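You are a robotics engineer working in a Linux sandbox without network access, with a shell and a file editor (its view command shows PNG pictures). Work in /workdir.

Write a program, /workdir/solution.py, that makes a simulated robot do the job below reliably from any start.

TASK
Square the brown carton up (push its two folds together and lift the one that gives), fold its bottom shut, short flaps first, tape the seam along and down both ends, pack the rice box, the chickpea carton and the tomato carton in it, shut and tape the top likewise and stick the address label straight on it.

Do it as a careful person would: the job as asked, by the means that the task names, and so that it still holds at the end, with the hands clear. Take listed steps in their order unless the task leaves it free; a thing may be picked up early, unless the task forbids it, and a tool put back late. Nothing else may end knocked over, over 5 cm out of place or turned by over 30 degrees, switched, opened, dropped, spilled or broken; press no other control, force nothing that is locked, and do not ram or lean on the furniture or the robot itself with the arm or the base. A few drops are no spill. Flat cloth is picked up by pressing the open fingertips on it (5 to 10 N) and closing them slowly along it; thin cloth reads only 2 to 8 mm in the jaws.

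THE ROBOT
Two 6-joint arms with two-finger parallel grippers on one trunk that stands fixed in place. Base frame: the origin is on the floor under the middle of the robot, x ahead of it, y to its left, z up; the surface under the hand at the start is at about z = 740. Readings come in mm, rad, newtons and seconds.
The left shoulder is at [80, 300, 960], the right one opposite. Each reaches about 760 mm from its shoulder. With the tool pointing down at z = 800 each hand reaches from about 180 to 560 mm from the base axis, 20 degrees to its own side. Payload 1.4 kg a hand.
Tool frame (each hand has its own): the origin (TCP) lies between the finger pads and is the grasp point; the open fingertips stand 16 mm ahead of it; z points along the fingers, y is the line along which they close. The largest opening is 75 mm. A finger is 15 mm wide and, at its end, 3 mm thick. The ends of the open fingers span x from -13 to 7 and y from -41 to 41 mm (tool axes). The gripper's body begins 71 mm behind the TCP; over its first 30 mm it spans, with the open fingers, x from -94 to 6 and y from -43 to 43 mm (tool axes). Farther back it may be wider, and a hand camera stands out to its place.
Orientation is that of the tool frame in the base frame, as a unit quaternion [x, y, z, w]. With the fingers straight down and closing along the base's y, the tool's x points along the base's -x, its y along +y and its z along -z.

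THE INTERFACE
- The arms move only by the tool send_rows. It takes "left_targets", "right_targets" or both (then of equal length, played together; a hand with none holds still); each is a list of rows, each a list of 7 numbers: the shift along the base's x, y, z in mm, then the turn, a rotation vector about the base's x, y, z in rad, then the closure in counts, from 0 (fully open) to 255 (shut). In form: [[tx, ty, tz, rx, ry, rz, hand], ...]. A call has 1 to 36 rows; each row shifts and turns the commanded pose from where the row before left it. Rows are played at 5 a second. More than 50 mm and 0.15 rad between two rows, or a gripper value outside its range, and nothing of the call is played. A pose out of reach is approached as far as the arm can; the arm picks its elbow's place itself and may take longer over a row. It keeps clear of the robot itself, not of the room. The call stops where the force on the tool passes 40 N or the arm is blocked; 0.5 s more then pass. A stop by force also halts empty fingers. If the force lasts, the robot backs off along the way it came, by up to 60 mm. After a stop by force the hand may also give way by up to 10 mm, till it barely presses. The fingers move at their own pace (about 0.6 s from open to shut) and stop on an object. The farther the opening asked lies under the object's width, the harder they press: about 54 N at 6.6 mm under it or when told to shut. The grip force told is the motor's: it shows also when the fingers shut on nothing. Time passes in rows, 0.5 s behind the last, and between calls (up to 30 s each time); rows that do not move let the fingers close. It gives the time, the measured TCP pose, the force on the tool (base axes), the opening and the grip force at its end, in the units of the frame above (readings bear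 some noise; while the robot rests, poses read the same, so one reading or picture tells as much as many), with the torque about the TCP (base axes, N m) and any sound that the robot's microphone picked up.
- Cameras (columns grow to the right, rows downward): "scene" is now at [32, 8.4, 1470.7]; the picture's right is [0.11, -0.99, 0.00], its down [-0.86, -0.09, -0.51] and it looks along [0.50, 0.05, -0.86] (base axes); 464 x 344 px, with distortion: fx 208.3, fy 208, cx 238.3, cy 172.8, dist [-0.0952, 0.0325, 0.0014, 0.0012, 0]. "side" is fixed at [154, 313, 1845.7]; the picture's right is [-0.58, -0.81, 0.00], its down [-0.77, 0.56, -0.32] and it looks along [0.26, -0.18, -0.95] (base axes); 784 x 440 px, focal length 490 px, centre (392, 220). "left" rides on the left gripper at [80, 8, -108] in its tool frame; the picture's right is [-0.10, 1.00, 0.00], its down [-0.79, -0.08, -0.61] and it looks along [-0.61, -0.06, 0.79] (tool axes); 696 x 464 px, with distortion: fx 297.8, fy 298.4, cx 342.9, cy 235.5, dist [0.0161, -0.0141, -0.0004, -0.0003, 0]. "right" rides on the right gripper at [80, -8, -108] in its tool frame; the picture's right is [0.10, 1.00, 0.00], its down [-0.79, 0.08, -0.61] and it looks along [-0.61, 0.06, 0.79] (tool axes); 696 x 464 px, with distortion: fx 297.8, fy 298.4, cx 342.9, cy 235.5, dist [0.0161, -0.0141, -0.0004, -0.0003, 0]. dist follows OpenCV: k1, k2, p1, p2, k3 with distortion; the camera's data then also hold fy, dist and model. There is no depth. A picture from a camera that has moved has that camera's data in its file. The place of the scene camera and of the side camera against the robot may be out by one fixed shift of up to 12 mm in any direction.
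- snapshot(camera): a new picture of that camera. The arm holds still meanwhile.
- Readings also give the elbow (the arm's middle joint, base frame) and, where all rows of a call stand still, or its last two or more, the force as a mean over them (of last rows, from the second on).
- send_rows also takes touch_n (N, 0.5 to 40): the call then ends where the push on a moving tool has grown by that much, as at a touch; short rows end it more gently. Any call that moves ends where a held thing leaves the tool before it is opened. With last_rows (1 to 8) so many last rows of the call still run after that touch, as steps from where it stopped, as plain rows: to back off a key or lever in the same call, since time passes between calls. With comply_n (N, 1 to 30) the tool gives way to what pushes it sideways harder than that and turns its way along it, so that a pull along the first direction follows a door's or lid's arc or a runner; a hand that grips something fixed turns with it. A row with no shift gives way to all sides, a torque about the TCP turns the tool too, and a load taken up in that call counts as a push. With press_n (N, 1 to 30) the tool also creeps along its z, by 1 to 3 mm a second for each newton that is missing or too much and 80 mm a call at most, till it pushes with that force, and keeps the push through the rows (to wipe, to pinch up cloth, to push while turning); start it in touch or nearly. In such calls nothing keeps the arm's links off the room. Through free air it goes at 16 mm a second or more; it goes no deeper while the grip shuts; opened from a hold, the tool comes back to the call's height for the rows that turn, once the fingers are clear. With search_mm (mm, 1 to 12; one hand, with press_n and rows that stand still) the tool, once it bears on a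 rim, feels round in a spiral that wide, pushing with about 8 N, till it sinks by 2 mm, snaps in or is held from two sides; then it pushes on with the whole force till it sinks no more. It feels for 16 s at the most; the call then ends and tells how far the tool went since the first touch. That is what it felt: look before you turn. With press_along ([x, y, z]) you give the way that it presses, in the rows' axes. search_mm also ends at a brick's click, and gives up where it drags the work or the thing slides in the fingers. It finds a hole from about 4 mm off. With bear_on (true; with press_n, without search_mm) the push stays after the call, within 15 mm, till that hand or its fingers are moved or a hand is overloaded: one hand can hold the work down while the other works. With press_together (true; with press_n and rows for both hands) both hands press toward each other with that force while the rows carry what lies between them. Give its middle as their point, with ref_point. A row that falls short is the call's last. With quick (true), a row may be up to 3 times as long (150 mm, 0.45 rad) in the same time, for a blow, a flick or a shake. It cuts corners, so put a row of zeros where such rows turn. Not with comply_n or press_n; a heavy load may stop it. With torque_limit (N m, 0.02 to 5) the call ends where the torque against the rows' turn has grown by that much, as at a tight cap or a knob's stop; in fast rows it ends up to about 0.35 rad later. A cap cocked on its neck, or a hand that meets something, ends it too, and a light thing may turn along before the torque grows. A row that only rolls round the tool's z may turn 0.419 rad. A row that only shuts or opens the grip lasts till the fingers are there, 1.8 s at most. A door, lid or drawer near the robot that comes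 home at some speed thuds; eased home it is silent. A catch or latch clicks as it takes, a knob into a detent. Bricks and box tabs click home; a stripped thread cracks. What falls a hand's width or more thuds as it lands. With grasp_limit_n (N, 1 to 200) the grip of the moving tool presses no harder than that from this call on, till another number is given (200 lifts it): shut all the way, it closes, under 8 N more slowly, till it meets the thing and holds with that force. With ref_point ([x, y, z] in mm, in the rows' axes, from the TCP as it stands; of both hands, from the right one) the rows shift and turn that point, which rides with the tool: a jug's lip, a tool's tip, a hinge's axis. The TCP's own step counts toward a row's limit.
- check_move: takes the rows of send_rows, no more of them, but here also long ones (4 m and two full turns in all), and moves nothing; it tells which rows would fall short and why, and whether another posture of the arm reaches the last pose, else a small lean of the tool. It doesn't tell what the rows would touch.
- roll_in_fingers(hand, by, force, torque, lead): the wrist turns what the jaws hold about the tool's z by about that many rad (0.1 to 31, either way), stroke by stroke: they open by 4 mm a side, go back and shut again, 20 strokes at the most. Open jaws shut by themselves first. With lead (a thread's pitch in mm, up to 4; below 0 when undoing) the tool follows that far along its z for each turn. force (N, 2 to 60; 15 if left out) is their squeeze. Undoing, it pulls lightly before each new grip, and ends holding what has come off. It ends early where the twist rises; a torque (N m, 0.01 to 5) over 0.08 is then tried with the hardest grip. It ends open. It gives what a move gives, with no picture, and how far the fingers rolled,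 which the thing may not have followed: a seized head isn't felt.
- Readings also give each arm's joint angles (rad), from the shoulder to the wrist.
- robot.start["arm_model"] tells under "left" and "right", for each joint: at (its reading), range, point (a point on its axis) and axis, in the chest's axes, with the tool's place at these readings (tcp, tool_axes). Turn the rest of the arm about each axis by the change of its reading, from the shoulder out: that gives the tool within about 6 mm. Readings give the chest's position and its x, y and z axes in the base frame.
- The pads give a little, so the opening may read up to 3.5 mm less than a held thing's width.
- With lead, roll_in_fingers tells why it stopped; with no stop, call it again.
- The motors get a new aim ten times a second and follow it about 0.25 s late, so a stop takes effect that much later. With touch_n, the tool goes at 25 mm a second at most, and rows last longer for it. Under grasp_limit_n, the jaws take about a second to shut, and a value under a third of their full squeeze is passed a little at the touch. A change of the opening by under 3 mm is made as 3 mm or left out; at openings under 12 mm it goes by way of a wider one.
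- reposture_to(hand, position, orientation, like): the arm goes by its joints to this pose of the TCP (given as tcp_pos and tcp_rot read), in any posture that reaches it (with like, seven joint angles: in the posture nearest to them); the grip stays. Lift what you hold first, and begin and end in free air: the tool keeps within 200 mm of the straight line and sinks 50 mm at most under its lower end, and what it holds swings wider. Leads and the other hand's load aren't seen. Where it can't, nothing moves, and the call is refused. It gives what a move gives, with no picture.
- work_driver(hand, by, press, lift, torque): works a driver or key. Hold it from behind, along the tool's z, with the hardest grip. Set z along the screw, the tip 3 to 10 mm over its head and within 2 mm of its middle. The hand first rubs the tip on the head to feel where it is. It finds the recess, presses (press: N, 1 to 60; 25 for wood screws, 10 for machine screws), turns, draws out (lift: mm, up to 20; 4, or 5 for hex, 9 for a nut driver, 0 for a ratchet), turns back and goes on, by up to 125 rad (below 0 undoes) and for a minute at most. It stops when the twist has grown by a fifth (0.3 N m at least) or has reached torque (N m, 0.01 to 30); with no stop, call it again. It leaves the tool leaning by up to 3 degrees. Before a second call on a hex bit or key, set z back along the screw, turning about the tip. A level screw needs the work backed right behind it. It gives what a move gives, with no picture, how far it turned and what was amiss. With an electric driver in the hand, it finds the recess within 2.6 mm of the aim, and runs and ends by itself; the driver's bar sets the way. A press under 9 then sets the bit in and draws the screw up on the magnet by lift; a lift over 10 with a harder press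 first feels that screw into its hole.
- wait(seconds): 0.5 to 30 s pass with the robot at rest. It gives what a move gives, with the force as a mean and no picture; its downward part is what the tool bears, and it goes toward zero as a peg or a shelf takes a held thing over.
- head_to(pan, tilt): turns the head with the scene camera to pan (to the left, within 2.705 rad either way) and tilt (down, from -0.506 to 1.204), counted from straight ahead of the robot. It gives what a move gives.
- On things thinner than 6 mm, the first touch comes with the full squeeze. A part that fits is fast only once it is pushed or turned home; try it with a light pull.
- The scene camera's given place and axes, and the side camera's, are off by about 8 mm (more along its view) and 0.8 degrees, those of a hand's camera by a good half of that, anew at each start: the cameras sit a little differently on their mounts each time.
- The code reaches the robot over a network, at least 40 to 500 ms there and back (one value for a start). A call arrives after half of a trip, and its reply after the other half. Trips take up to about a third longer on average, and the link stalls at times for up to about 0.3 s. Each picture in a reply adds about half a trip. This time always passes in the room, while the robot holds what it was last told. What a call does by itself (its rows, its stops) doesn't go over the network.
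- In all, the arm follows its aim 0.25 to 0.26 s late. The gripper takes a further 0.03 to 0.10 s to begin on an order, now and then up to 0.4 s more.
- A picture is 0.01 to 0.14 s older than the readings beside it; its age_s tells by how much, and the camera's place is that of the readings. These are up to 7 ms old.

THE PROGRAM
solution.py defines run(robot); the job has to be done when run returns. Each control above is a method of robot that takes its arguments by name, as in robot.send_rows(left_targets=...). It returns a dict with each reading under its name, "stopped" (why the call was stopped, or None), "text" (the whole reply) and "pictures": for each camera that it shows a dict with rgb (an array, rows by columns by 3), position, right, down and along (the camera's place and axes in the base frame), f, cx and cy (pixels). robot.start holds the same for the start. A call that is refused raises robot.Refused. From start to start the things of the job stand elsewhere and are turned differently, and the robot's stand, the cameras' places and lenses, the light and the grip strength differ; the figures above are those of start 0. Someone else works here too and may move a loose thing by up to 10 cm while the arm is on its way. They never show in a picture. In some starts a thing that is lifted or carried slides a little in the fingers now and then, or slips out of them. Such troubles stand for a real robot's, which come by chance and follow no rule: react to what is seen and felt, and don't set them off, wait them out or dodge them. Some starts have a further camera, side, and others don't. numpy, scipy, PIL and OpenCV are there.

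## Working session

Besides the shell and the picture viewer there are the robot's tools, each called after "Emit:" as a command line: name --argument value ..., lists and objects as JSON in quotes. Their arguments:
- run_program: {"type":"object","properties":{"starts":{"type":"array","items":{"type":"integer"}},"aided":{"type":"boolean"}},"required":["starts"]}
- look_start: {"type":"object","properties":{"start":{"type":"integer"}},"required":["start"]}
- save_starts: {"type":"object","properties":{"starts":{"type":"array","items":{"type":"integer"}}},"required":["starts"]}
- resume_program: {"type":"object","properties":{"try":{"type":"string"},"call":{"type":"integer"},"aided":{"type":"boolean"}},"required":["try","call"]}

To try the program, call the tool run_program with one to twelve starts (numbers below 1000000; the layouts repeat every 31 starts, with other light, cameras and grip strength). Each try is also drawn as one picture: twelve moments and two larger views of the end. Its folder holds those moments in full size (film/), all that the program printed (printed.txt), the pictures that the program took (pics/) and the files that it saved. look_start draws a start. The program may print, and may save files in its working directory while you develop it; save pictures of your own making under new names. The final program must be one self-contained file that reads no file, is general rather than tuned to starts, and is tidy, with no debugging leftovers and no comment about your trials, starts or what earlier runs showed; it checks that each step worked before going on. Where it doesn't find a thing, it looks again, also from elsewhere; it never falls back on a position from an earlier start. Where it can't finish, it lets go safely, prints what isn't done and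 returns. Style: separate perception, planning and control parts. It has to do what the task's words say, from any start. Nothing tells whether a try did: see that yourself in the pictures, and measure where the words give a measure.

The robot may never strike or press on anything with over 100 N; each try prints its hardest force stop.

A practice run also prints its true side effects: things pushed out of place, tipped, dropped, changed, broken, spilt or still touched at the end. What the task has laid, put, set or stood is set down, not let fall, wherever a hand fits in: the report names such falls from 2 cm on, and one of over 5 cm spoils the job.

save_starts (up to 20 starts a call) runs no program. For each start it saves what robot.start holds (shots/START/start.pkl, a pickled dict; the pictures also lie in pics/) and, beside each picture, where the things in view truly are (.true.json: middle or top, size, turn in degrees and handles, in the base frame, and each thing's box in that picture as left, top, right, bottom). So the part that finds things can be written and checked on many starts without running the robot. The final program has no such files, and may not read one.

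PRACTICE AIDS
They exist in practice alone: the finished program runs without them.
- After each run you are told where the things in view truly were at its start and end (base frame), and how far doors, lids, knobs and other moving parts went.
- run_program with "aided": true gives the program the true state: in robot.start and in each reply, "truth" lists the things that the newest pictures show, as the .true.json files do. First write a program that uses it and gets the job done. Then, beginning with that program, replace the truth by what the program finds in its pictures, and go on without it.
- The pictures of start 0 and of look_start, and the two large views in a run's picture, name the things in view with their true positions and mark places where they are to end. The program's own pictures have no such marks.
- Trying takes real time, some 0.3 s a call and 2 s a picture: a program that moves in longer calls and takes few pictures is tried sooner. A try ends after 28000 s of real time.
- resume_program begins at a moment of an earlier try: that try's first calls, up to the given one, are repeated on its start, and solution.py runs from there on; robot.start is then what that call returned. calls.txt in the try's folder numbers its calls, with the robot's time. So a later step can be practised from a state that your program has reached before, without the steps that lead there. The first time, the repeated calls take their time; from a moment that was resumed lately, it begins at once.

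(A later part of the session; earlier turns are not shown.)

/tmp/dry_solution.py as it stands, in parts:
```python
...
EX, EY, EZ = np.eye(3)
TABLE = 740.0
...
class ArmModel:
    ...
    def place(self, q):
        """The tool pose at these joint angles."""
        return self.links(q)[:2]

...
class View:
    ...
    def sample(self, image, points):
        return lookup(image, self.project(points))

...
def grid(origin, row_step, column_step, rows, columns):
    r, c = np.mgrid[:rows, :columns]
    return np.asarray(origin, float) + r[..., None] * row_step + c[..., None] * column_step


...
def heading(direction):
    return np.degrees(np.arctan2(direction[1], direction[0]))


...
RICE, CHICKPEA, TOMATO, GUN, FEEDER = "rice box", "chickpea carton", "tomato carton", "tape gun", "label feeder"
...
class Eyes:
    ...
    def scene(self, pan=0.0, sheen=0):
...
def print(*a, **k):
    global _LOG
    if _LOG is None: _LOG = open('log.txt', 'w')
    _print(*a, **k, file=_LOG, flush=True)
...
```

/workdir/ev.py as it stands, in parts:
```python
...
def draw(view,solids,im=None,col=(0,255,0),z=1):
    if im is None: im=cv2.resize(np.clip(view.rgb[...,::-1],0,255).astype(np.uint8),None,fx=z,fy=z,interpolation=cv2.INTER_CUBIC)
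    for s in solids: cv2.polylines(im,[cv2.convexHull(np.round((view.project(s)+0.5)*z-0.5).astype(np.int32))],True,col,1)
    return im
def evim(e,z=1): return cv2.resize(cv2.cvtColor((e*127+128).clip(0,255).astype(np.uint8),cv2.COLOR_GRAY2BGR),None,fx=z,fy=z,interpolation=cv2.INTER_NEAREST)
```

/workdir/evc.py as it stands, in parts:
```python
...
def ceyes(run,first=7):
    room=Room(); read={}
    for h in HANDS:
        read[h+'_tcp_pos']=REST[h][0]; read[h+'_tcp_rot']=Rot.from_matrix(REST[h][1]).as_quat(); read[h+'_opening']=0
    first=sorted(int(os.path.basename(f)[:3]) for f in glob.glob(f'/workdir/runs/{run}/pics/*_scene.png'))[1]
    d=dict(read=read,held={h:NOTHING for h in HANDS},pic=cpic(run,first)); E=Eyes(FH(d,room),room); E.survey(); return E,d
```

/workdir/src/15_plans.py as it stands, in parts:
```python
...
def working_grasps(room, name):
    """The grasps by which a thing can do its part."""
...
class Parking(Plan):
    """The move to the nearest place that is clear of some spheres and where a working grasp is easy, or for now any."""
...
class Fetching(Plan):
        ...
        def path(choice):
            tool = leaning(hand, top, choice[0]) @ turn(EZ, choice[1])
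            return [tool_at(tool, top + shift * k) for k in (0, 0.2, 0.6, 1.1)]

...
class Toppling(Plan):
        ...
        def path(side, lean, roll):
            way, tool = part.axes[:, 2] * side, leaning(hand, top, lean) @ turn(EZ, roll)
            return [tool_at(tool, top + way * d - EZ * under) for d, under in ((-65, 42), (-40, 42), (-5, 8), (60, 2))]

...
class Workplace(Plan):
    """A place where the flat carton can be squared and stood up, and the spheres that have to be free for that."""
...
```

```bash
cd /workdir && cat src/20_control.py; sed -n '/^class Packing/,/^def turned/p' src/15_plans.py
```

```text
# ---------------------------------------------------------------- control

class Hands:
    """Plays paths on both arms. A waypoint is a pose, with a list of (force, tool point) if the tool is to push."""

    def __init__(self, robot, room):
        self.robot, self.room = robot, room
        self.read = robot.start
        self.aim = {h: self.pose(h) for h in HANDS}
        self.goal = dict(self.aim)
        self.closure = {h: 0 for h in HANDS}
        self.weight = {h: [] for h in HANDS}
        self.held = {h: NOTHING for h in HANDS}

    def load(self, hand, spheres=NOTHING, weight=()):
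        """Tells what a hand holds: its spheres and its (force, point) in the tool frame."""
        self.held[hand], self.weight[hand] = spheres, list(weight)

    def pose(self, hand):
        return (np.array(self.read[hand + "_tcp_pos"], float),
                Rot.from_quat(self.read[hand + "_tcp_rot"]).as_matrix())

    def tip(self, hand):
        return compose(self.pose(hand), (TIP, np.eye(3)))[0]

    def span(self):
        return np.linalg.norm(self.tip("left") - self.tip("right"))

    def force(self, hand):  # DEV
        return np.array(self.read[hand + "_ft_force"], float)  # DEV

    def opening(self, hand):
        return float(self.read[hand + "_opening"])

    def heard(self):
        """The sounds of the last call."""
        return " ".join(line[6:] for line in self.read["text"].splitlines() if line.startswith("heard"))

    def set_opening(self, hand, mm):
        """The opening that the next rows of this hand ask for."""
        self.closure[hand] = int(np.clip(round(255 * (1 - mm / 75.0)), 0, 255))

    def command(self, hand, waypoint):
        return ARM[hand].pushing(*waypoint[:2], self.weight[hand] + (waypoint[2] if len(waypoint) > 2 else []))

    def rows(self, paths, speed, spin):
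        """Rows for each hand; the hands pass their waypoints together."""
        rows = {h: [] for h in paths}
        at = {h: self.aim[h] for h in paths}
        for k in range(max(len(p) for p in paths.values())):
            steps = {}
            for h, path in paths.items():
                p, R = self.command(h, path[min(k, len(path) - 1)])
                steps[h] = np.concatenate([p - at[h][0], rotvec(R @ at[h][1].T)])
                at[h] = p, R
            n = max(max(np.linalg.norm(s[:3]) / min(speed / 5, 48), np.linalg.norm(s[3:]) / min(spin / 5, 0.145))
                    for s in steps.values())
            n = max(1, int(np.ceil(n - 1e-6)))
            for h, s in steps.items():
                rows[h] += [s / n] * n
        return rows

    def send(self, rows, **options):
        """One call of the robot. True if all rows were played."""
        self.read = self.robot.send_rows(**options, **{
            h + "_targets": [[float(x) for x in row] + [self.closure[h]] for row in r] for h, r in rows.items()})
        ended = bool(self.read["stopped"]) or "out of reach" in self.read["text"]
        for h, r in rows.items():
            if ended or "press_n" in options:
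                self.aim[h] = self.goal[h] = self.pose(h)
            else:
                for row in r:
                    self.aim[h] = self.aim[h][0] + row[:3], Rot.from_rotvec(row[3:]).as_matrix() @ self.aim[h][1]
        self.trace(rows)  # DEV
        for h in HANDS:
            if len(self.held[h]) and (self.opening(h) < 12 or "left the tool" in self.read["text"]):
                self.load(h)
                raise Dropped("the %s hand lost what it held" % h)
        return not ended

    def play(self, paths, speed=200.0, spin=0.7, rest=0, **options):
        """Moves the hands through their waypoints. True if they went all the way."""
        rows = {h: r + [np.zeros(6)] * rest for h, r in self.rows(paths, speed, spin).items()}
        self.goal.update({h: path[-1][:2] for h, path in paths.items()})
        return all(self.send({h: r[first:first + 36] for h, r in rows.items()}, **options)
                   for first in range(0, len(next(iter(rows.values()))), 36))

    def carry(self, poses, tool_for, force, slack):
        """Both hands press on what is between them and take it through these poses, one to a row.
        False if they come closer by the slack: then it has left them."""
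        spans = []
        for part in [poses[:1] * 8] + [poses[k:k + 5] for k in range(0, len(poses) - 1, 4)]:
            rows = {}
            for h in HANDS:
                way = [compose(tool_for(h, pose), compose(inverse(tool_for(h, part[0])), part[0])) for pose in part]
                rows[h] = [np.concatenate([b[0] - a[0], rotvec(b[1] @ a[1].T)]) for a, b in zip(way, way[1:])]
            middle = part[0][0] - self.pose("right")[0]
            through = self.send(rows, press_n=force, press_together=True, ref_point=middle.tolist())
            spans.append(self.span())
            self.tilt(part)  # DEV
            if not through or spans[-1] < max(spans[-3:]) - slack:
                print('   SLIP', np.array(spans))  # DEV
                return False
        print('   spans', np.array(spans).round().astype(int))  # DEV
        return True

    def go(self, hand, *waypoints, **options):
        return self.play({hand: list(waypoints)}, **options)

    def shift(self, hand, d, **options):
        return self.go(hand, (self.goal[hand][0] + d, self.goal[hand][1]), **options)

    def bear(self, hand, pose, force):
        """Presses the fingertips down on what lies at about that pose, whatever its height."""
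        for _ in range(2):
            self.go(hand, pressed(pose, force), speed=60, rest=1)
            pose = raised(pose, self.tip(hand)[2] - (pose[0] + pose[1] @ TIP)[2])

    def grip(self, hand, mm, rest=3, **options):
        """Opens or shuts the fingers where they are; gives the opening."""
        self.set_opening(hand, mm)
        self.send({hand: [np.zeros(6)] * (rest + 1)}, **options)
        return self.opening(hand)

    def settle(self, *hands):
        """In free air: lets the next rows make up what the tool lies off its goal."""
        for h in hands:
            self.aim[h] = self.command(h, self.pose(h))

    def spheres(self, hand):
        return spheres_at(hand, [self.pose(hand)], self.opening(hand), self.held[hand])[0]

    def move(self, hand, pose, *without):
        """Takes a hand to a pose on a path that is clear of the room, but for the named things."""
        other = HANDS[hand == "left"]
        opening = max(self.opening(hand), 75 * (1 - self.closure[hand] / 255))
        for _ in range(2):
            q = route(hand, ARM[hand].joints(self.pose(hand)), ARM[hand].joints(pose), opening, self.held[hand],
                      self.room.boxes(*without), self.spheres(other))
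            if q is None:
                raise Failure("no free way for the %s hand" % hand)
            through = self.play({hand: thinned(list(zip(*ARM[hand].place(q[:-1]))) + [pose])}, speed=240.0)
            self.settle(hand)
            if through or np.linalg.norm(self.pose(hand)[0] - pose[0]) < 12:
                self.goal[hand] = pose
                return
        raise Failure("the %s hand was held up on its way" % hand)

    def picture(self, camera):
        reply = self.robot.snapshot(camera=camera)
        self.seen(camera, reply)  # DEV
        return reply["pictures"][camera]


def thinned(poses):
    """Leaves out poses that are less than a row apart."""
    kept = [poses[0]]
    for pose, after in zip(poses[1:], poses[2:]):
        if np.linalg.norm(after[0] - kept[-1][0]) > 46 or np.linalg.norm(rotvec(after[1] @ kept[-1][1].T)) > 0.135:
            kept.append(pose)
    return kept + poses[1:][-1:]
class Packing(Plan):
    """An item's way over a spread short flap and down to its place near the right end, where the left flap misses it."""
    PLACES = {RICE: (1, 0), CHICKPEA: (-1, 0), TOMATO: (0, 42)}  # the side of the carton, and the height of what lies below
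    ALONG, ACROSS, TILT = -47.0, 42.0, 13.0

    def __init__(self, room, name):
        _, self.grasp, *self.choice = self.choose(
            self.options(room, name), lambda o: min(o[0], grasp_fitness(room, name, room.poses[name], o[1])))

    @classmethod
    def options(cls, room, name):
        """For each grasp: its score in the carton, the grasp, the same with the item's ends not told apart, and a pitch."""
        for lean, back in itertools.product((8, 14, 20, 26), (-15, 0, 12)):
            grasp = grasp_from_above((-back, 0, room.sizes[name][2] / 2 - 11), lean)
            fit, pitch = max((cls.inside(room, name, grasp, pitch) - pitch / 1000, pitch) for pitch in (0, 10, 20, 30))
            yield from ((fit - abs(back) / 100, turned(grasp, yaw), grasp, pitch) for yaw in (0, 180))

    @classmethod
    def way(cls, room, name, grasp, pitch):
        """The tool's poses; near a wall the item tilts so that the hand stays clear."""
        c, side, (away, floor) = room.carton, SIDE[HAND_FOR[name]], cls.PLACES[name]
        poses, over = [], 188 - floor
        for along, across, height, nose in ((side * 190, 0, over, pitch), (side * 50, 0, over - 15, pitch),
                                            (-33, 0.5, 70, pitch / 2), (-35, 1, 45, 0), (cls.ALONG, 1, 0, 0)):
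            R = turn(c.left, -cls.TILT * across * away) @ turn(EZ, heading(-side * c.left)) @ turn(EY, -nose)
            low = np.min(room.parts(name)[0].corners() @ R[2])
            poses.append(compose((c.point(along, across * away * cls.ACROSS, TABLE + 2 * c.BOARD + floor + height - low), R), grasp))
        return poses

    @classmethod
    def inside(cls, room, name, grasp, pitch):
        hand, way = HAND_FOR[name], cls.way(room, name, grasp, pitch)
        spheres, shell = spheres_at(hand, way, 56), room.carton.shell()
        gaps = clearance(spheres[:3], shell), clearance(spheres[3:], shell[1:3] + shell[4:])
        return min(1.0, reach(hand, way) / 0.25, min(gaps) / 15)


class Filling(Plan):
    """A place where the upright carton can be packed and shut."""
    PLACES = [(xy, 90) for xy in ((420, 0), (435, 0), (450, 0), (470, -20))]

    def __init__(self, room):
        c = self.carton = room.carton
        spread = room.imagined(c.but(short=c.SPREAD))
        self.fit = min(Spreading(room).fit, long_flap_fit(room, 1),
                       *[max(option[0] for option in Packing.options(spread, name)) - 0.1 for name in ITEMS])


def turned(pose, yaw):
```

```bash
cd /workdir && cat > mo.py <<'E'
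import cv2,numpy as np,glob,sys,os
def sheet(run,files,out,cols=5,w=380):
    ims=[]
    for f in files:
        im=cv2.imread(f); im=cv2.resize(im,(w,int(w*0.72))); cv2.putText(im,os.path.basename(f)[:-4],(4,18),0,0.55,(0,255,0),2); ims.append(im)
    ims+=[ims[0]*0]*(-len(ims)%cols)
    cv2.imwrite(out,np.vstack([np.hstack(ims[i:i+cols]) for i in range(0,len(ims),cols)]))
def pics(run): return sorted(glob.glob(f'runs/{run}/pics/*.png'),key=lambda f:int(os.path.basename(f).split('_')[0]))
if __name__=='__main__':
    run,a,b=sys.argv[1],int(sys.argv[2]),int(sys.argv[3]); sheet(run,pics(run)[a:b or None],sys.argv[4])
E
python3 mo.py 108_start440 -41 -26 v/a.png; python3 mo.py 108_start442 -41 -26 v/b.png; sed -n 296,332p runs/108_start440/calls.txt | tr '\n' ';'; echo;  sed -n 286,322p runs/108_start442/calls.txt | tr '\n' ';'; ls runs/108_start440; grep -c . runs/108_start440/printed.txt
```

```text
296 601.0 s send_rows;297 602.4 s send_rows;298 603.2 s send_rows;299 605.4 s send_rows;300 605.5 s snapshot;301 610.5 s send_rows;302 614.9 s send_rows;303 619.8 s send_rows;304 624.8 s send_rows;305 624.9 s snapshot;306 628.4 s send_rows;307 630.0 s send_rows;308 634.5 s send_rows;309 638.9 s send_rows;310 639.0 s snapshot;311 639.3 s snapshot;312 639.7 s snapshot;313 643.0 s send_rows;314 643.1 s snapshot;315 644.4 s send_rows;316 644.5 s snapshot;317 645.7 s send_rows;318 647.1 s send_rows;319 648.9 s send_rows;320 650.3 s send_rows;321 653.8 s send_rows;322 653.9 s snapshot;323 657.7 s send_rows;324 658.9 s send_rows;325 660.0 s send_rows;326 661.6 s send_rows;327 664.2 s send_rows;328 665.0 s send_rows;329 665.1 s snapshot;330 671.3 s send_rows;331 671.4 s snapshot;332 671.6 s snapshot;
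286 641.3 s send_rows;287 642.9 s send_rows;288 643.9 s send_rows;289 646.3 s send_rows;290 646.6 s snapshot;291 651.9 s send_rows;292 656.5 s send_rows;293 661.9 s send_rows;294 667.0 s send_rows;295 667.3 s snapshot;296 671.1 s send_rows;297 673.0 s send_rows;298 677.8 s send_rows;299 682.4 s send_rows;300 682.7 s snapshot;301 683.3 s snapshot;302 684.0 s snapshot;303 687.8 s send_rows;304 688.0 s snapshot;305 689.5 s send_rows;306 689.8 s snapshot;307 691.4 s send_rows;308 693.0 s send_rows;309 695.0 s send_rows;310 696.6 s send_rows;311 702.5 s send_rows;312 702.9 s snapshot;313 706.9 s send_rows;314 708.3 s send_rows;315 709.5 s send_rows;316 711.2 s send_rows;317 714.0 s send_rows;318 715.0 s send_rows;319 715.3 s snapshot;320 721.5 s send_rows;321 721.8 s snapshot;322 722.3 s snapshot;calls.txt
film
film.png
pics
printed.txt
solution.py
1
```

View /workdir/v/a.png

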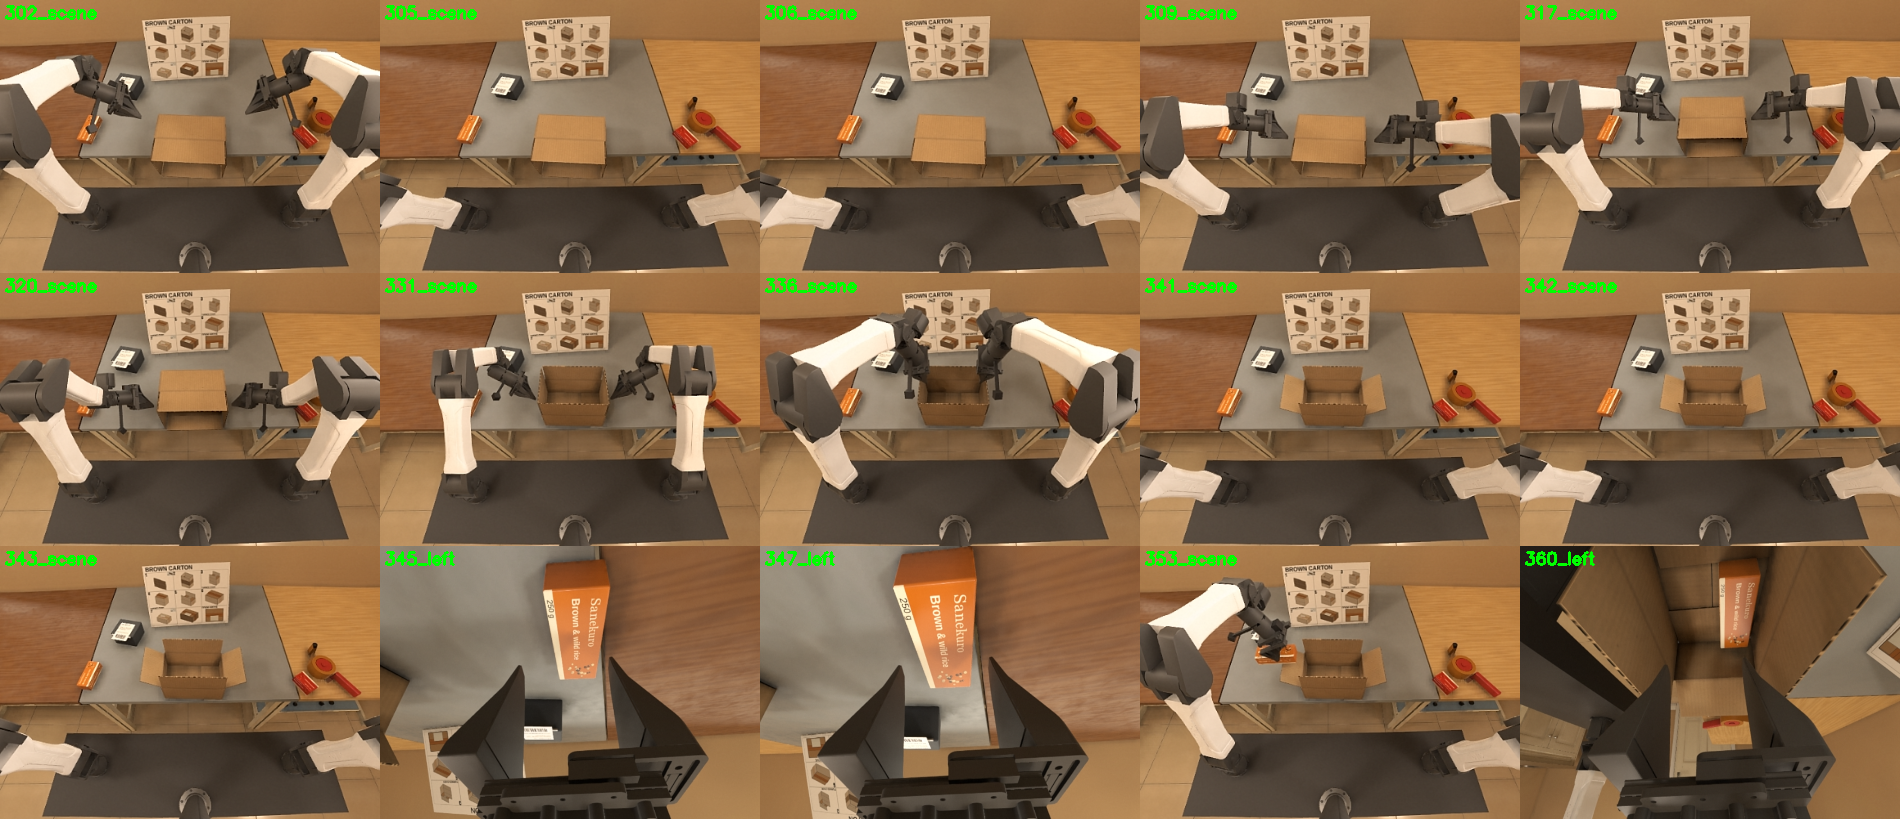

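View /workdir/v/b.png

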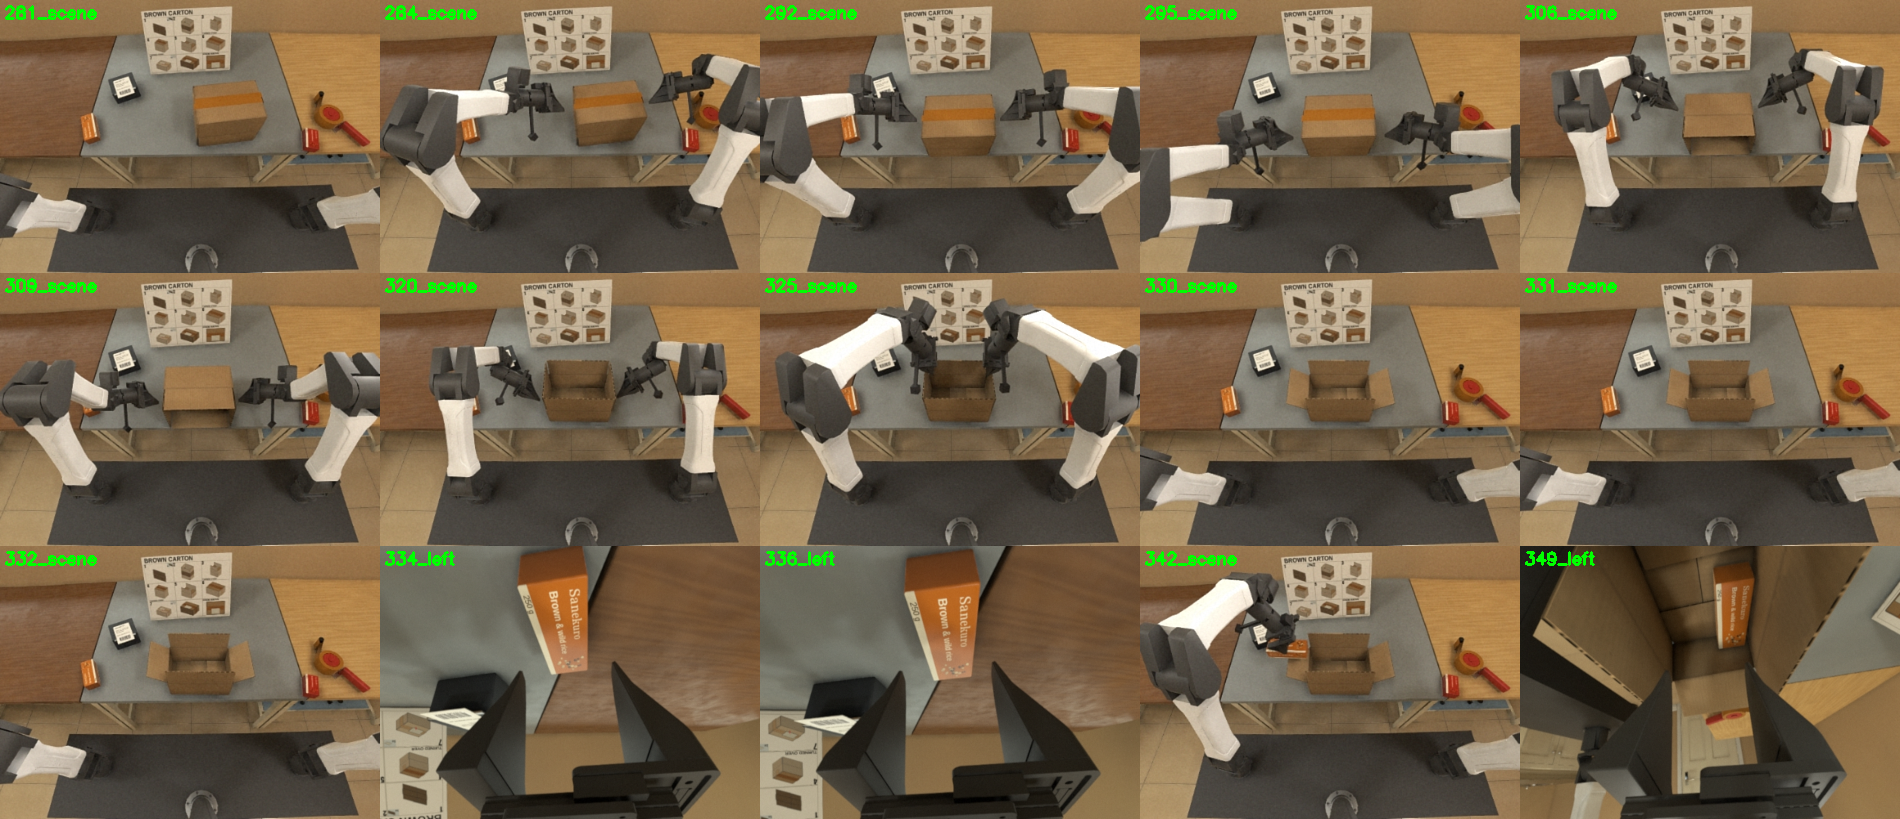

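```bash
cd /workdir && python3 mo.py 108_start440 0 25 v/a.png; python3 mo.py 108_start442 0 25 v/b.png
```

```text
(no output)
```

View /workdir/v/a.png

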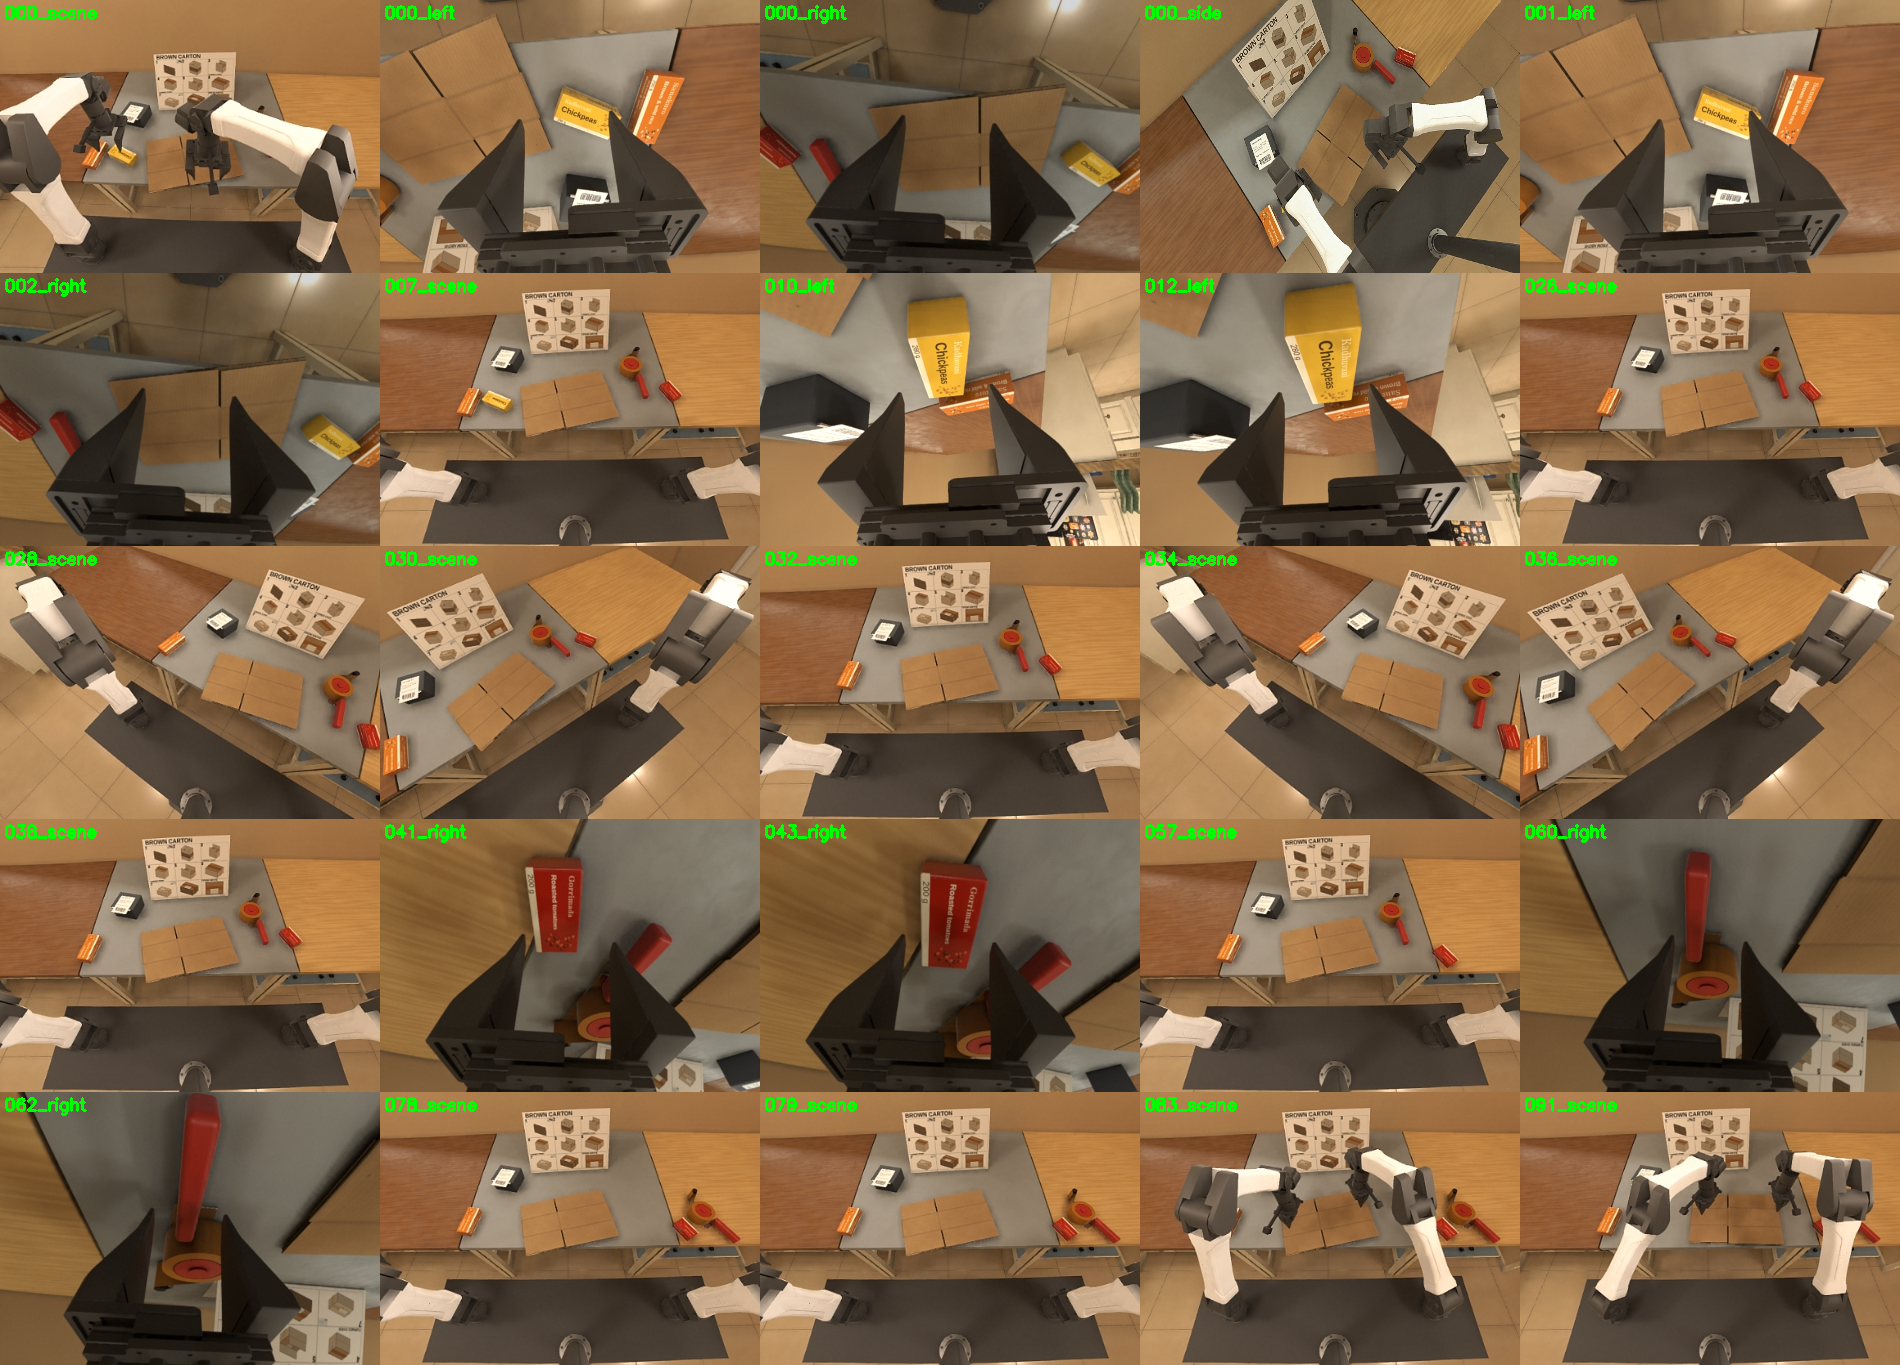

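View /workdir/v/b.png

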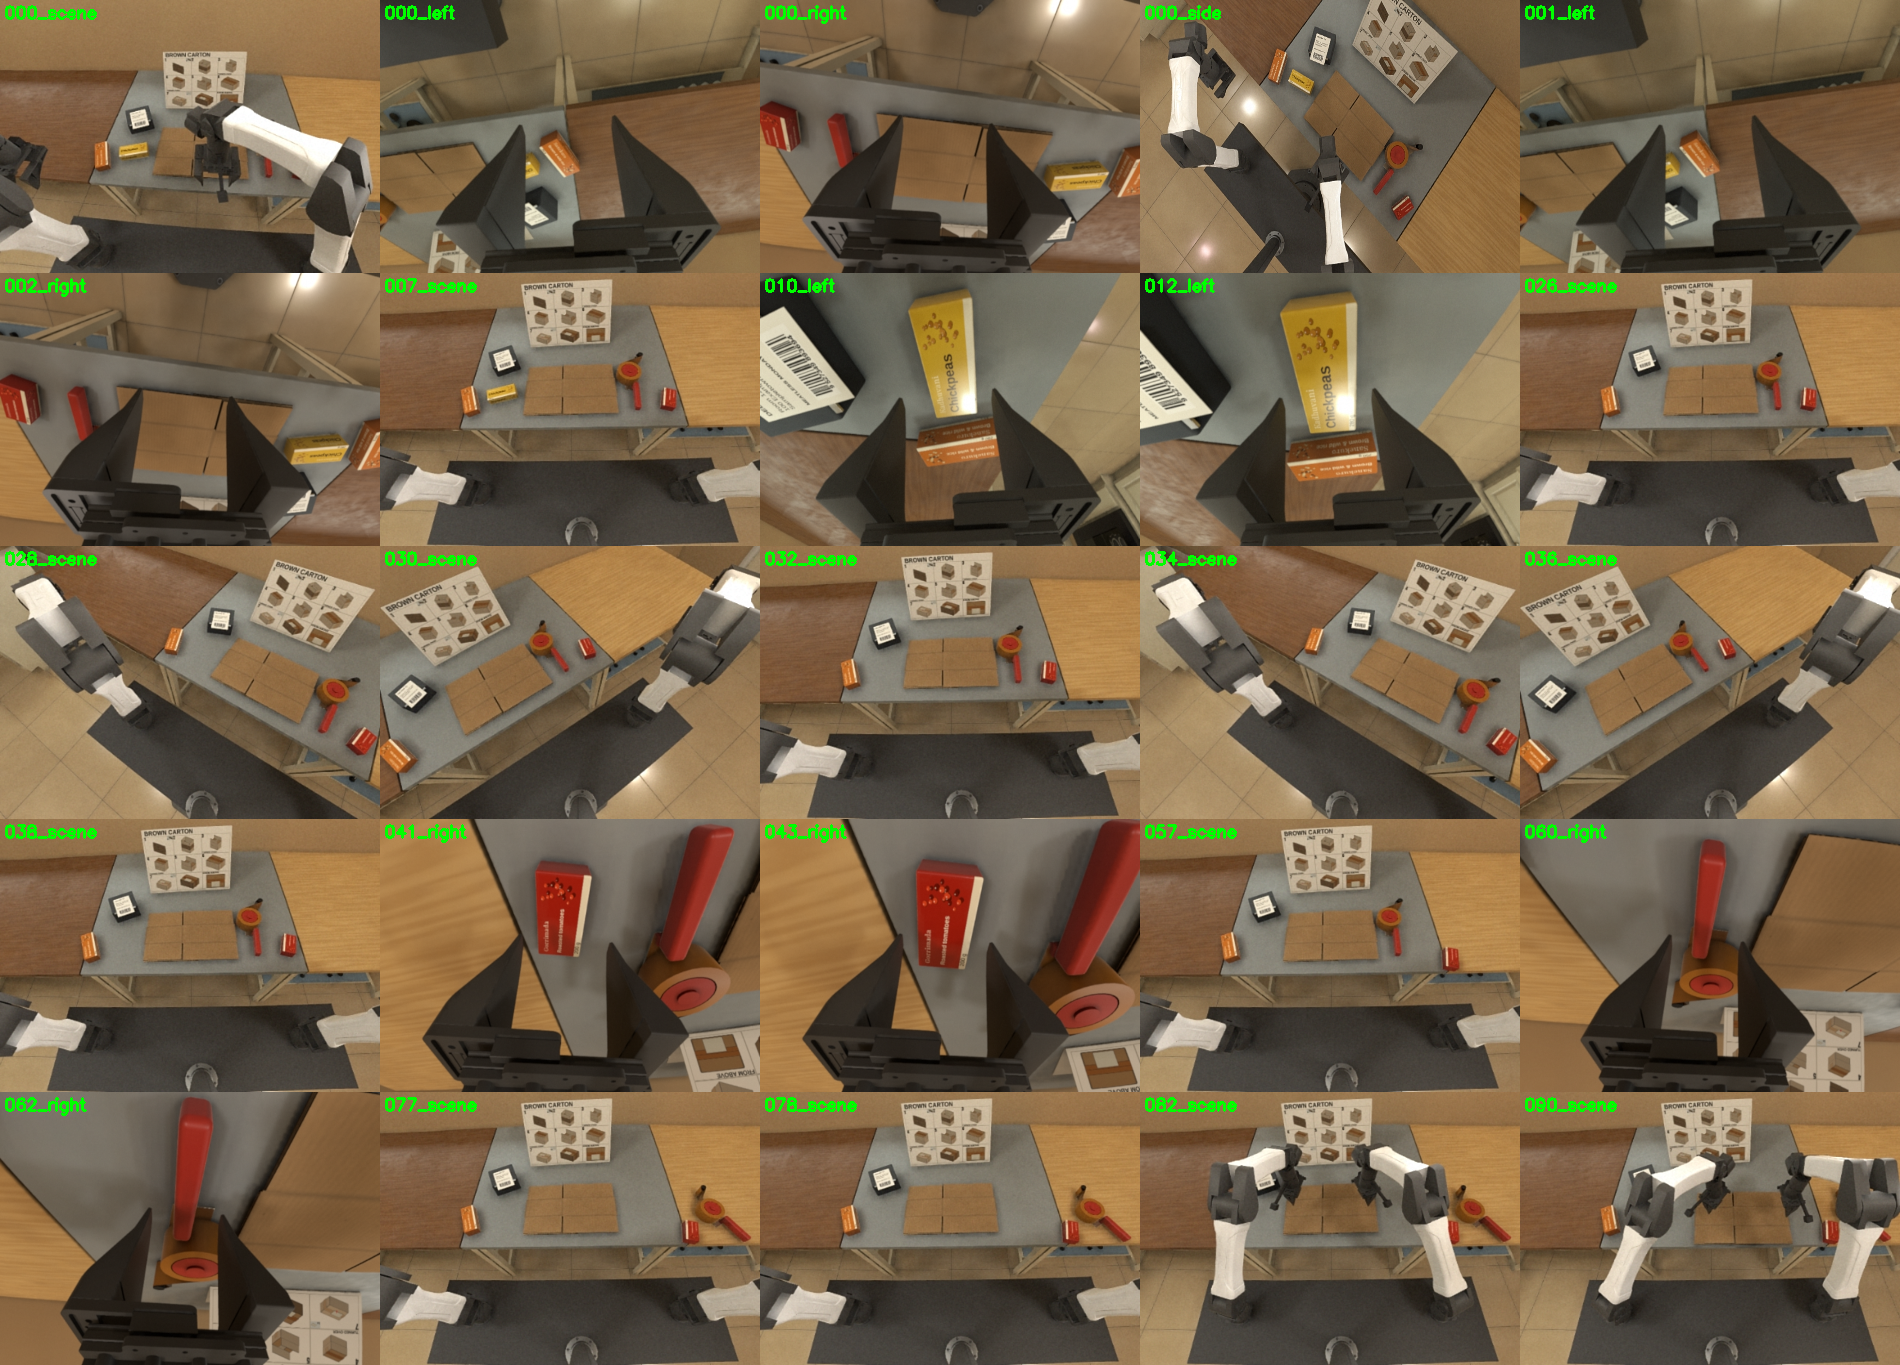

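```bash
cd /workdir && cat evc.py; cat > t8.py <<'E'
exec(open('/workdir/evc.py').read())
ims=[]
for run in ('108_start440','108_start442'):
    E,d=ceyes(run); room=E.room
    print(run,'edge',room.edge,room.sign,{k:(v[0].round(),round(heading(v[1][:,0]))) for k,v in room.poses.items()})
    v,c=E.scene(E.pan)
    share=np.mean(v.sample(c["grey"], grid((206, -400, TABLE), 2 * EX, 4 * EY, 140, 200)) > 0, 1); print(share[::3].round(2).tolist())
    p=Parking(room,CHICKPEA,working_grasps(room,CHICKPEA),Workplace.ZONE,for_now=True); print(p.place[0],heading(p.place[1][:,0]))
    ims.append(np.hstack([draw(v,[np.array([(room.edge,-500,740),(room.edge,500,740)])],z=2),evim(c['grey'],2)]))
cv2.imwrite('v/a.png',np.vstack(ims))
E
python3 t8.py
```

```text
exec(open('/workdir/ev.py').read())
import json
def cpic(run,n,cam='scene'):
    f=f'/workdir/runs/{run}/pics/{n:03d}_{cam}'; d=json.load(open(f+'.json')); d['rgb']=cv2.imread(f+'.png')[...,::-1].copy(); return d
def ceyes(run,first=7):
    room=Room(); read={}
    for h in HANDS:
        read[h+'_tcp_pos']=REST[h][0]; read[h+'_tcp_rot']=Rot.from_matrix(REST[h][1]).as_quat(); read[h+'_opening']=0
    first=sorted(int(os.path.basename(f)[:3]) for f in glob.glob(f'/workdir/runs/{run}/pics/*_scene.png'))[1]
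    d=dict(read=read,held={h:NOTHING for h in HANDS},pic=cpic(run,first)); E=Eyes(FH(d,room),room); E.survey(); return E,d
   mount scene [  3.7 -11.5   6.3   0.    0.1   0.7] 0.98
   flat carton [435.7 114.4 105. ] 0.71 0.6
108_start440 edge 270.0 -205.0 {'tape gun': (array([ 603., -284.,  769.]), 6), 'label feeder': (array([664., 331., 815.]), -105), 'rice box': (array([455., 472., 760.]), -10), 'chickpea carton': (array([453., 340., 761.]), -115), 'tomato carton': (array([ 500., -444.,  759.]), -159)}
[0.0, 0.01, 0.02, 0.01, 0.01, 0.02, 0.04, 0.03, 0.07, 0.08, 0.09, 0.18, 0.17, 0.17, 0.16, 0.14, 0.14, 0.15, 0.24, 0.75, 0.76, 0.73, 0.7, 0.68, 0.64, 0.6, 0.57, 0.53, 0.5, 0.48, 0.48, 0.48, 0.48, 0.47, 0.45, 0.43, 0.41, 0.39, 0.37, 0.35, 0.34, 0.32, 0.33, 0.34, 0.33, 0.34, 0.34]
[440. 340. 761.] -119.99999999999999
   mount scene [ -3.3 -10.5  -6.1   0.1  -0.7   0.8] 0.97
   flat carton [524.4 118.2  91.3] 0.85 0.85
108_start442 edge 280.0 -189.0 {'tape gun': (array([ 552., -237.,  769.]), -2), 'label feeder': (array([647., 341., 815.]), -67), 'rice box': (array([459., 483., 760.]), -160), 'chickpea carton': (array([492., 338., 761.]), -76), 'tomato carton': (array([ 452., -392.,  759.]), -18)}
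[0.0, 0.0, 0.0, 0.02, 0.04, 0.06, 0.05, 0.04, 0.04, 0.08, 0.06, 0.06, 0.18, 0.15, 0.18, 0.18, 0.15, 0.18, 0.22, 0.88, 1.0, 1.0, 1.0, 1.0, 1.0, 1.0, 1.0, 1.0, 1.0, 1.0, 1.0, 0.72, 0.5, 0.46, 0.42, 0.4, 0.39, 0.4, 0.39, 0.4, 0.4, 0.38, 0.35, 0.32, 0.3, 0.28, 0.28]
[500. 340. 761.] -75.0
```

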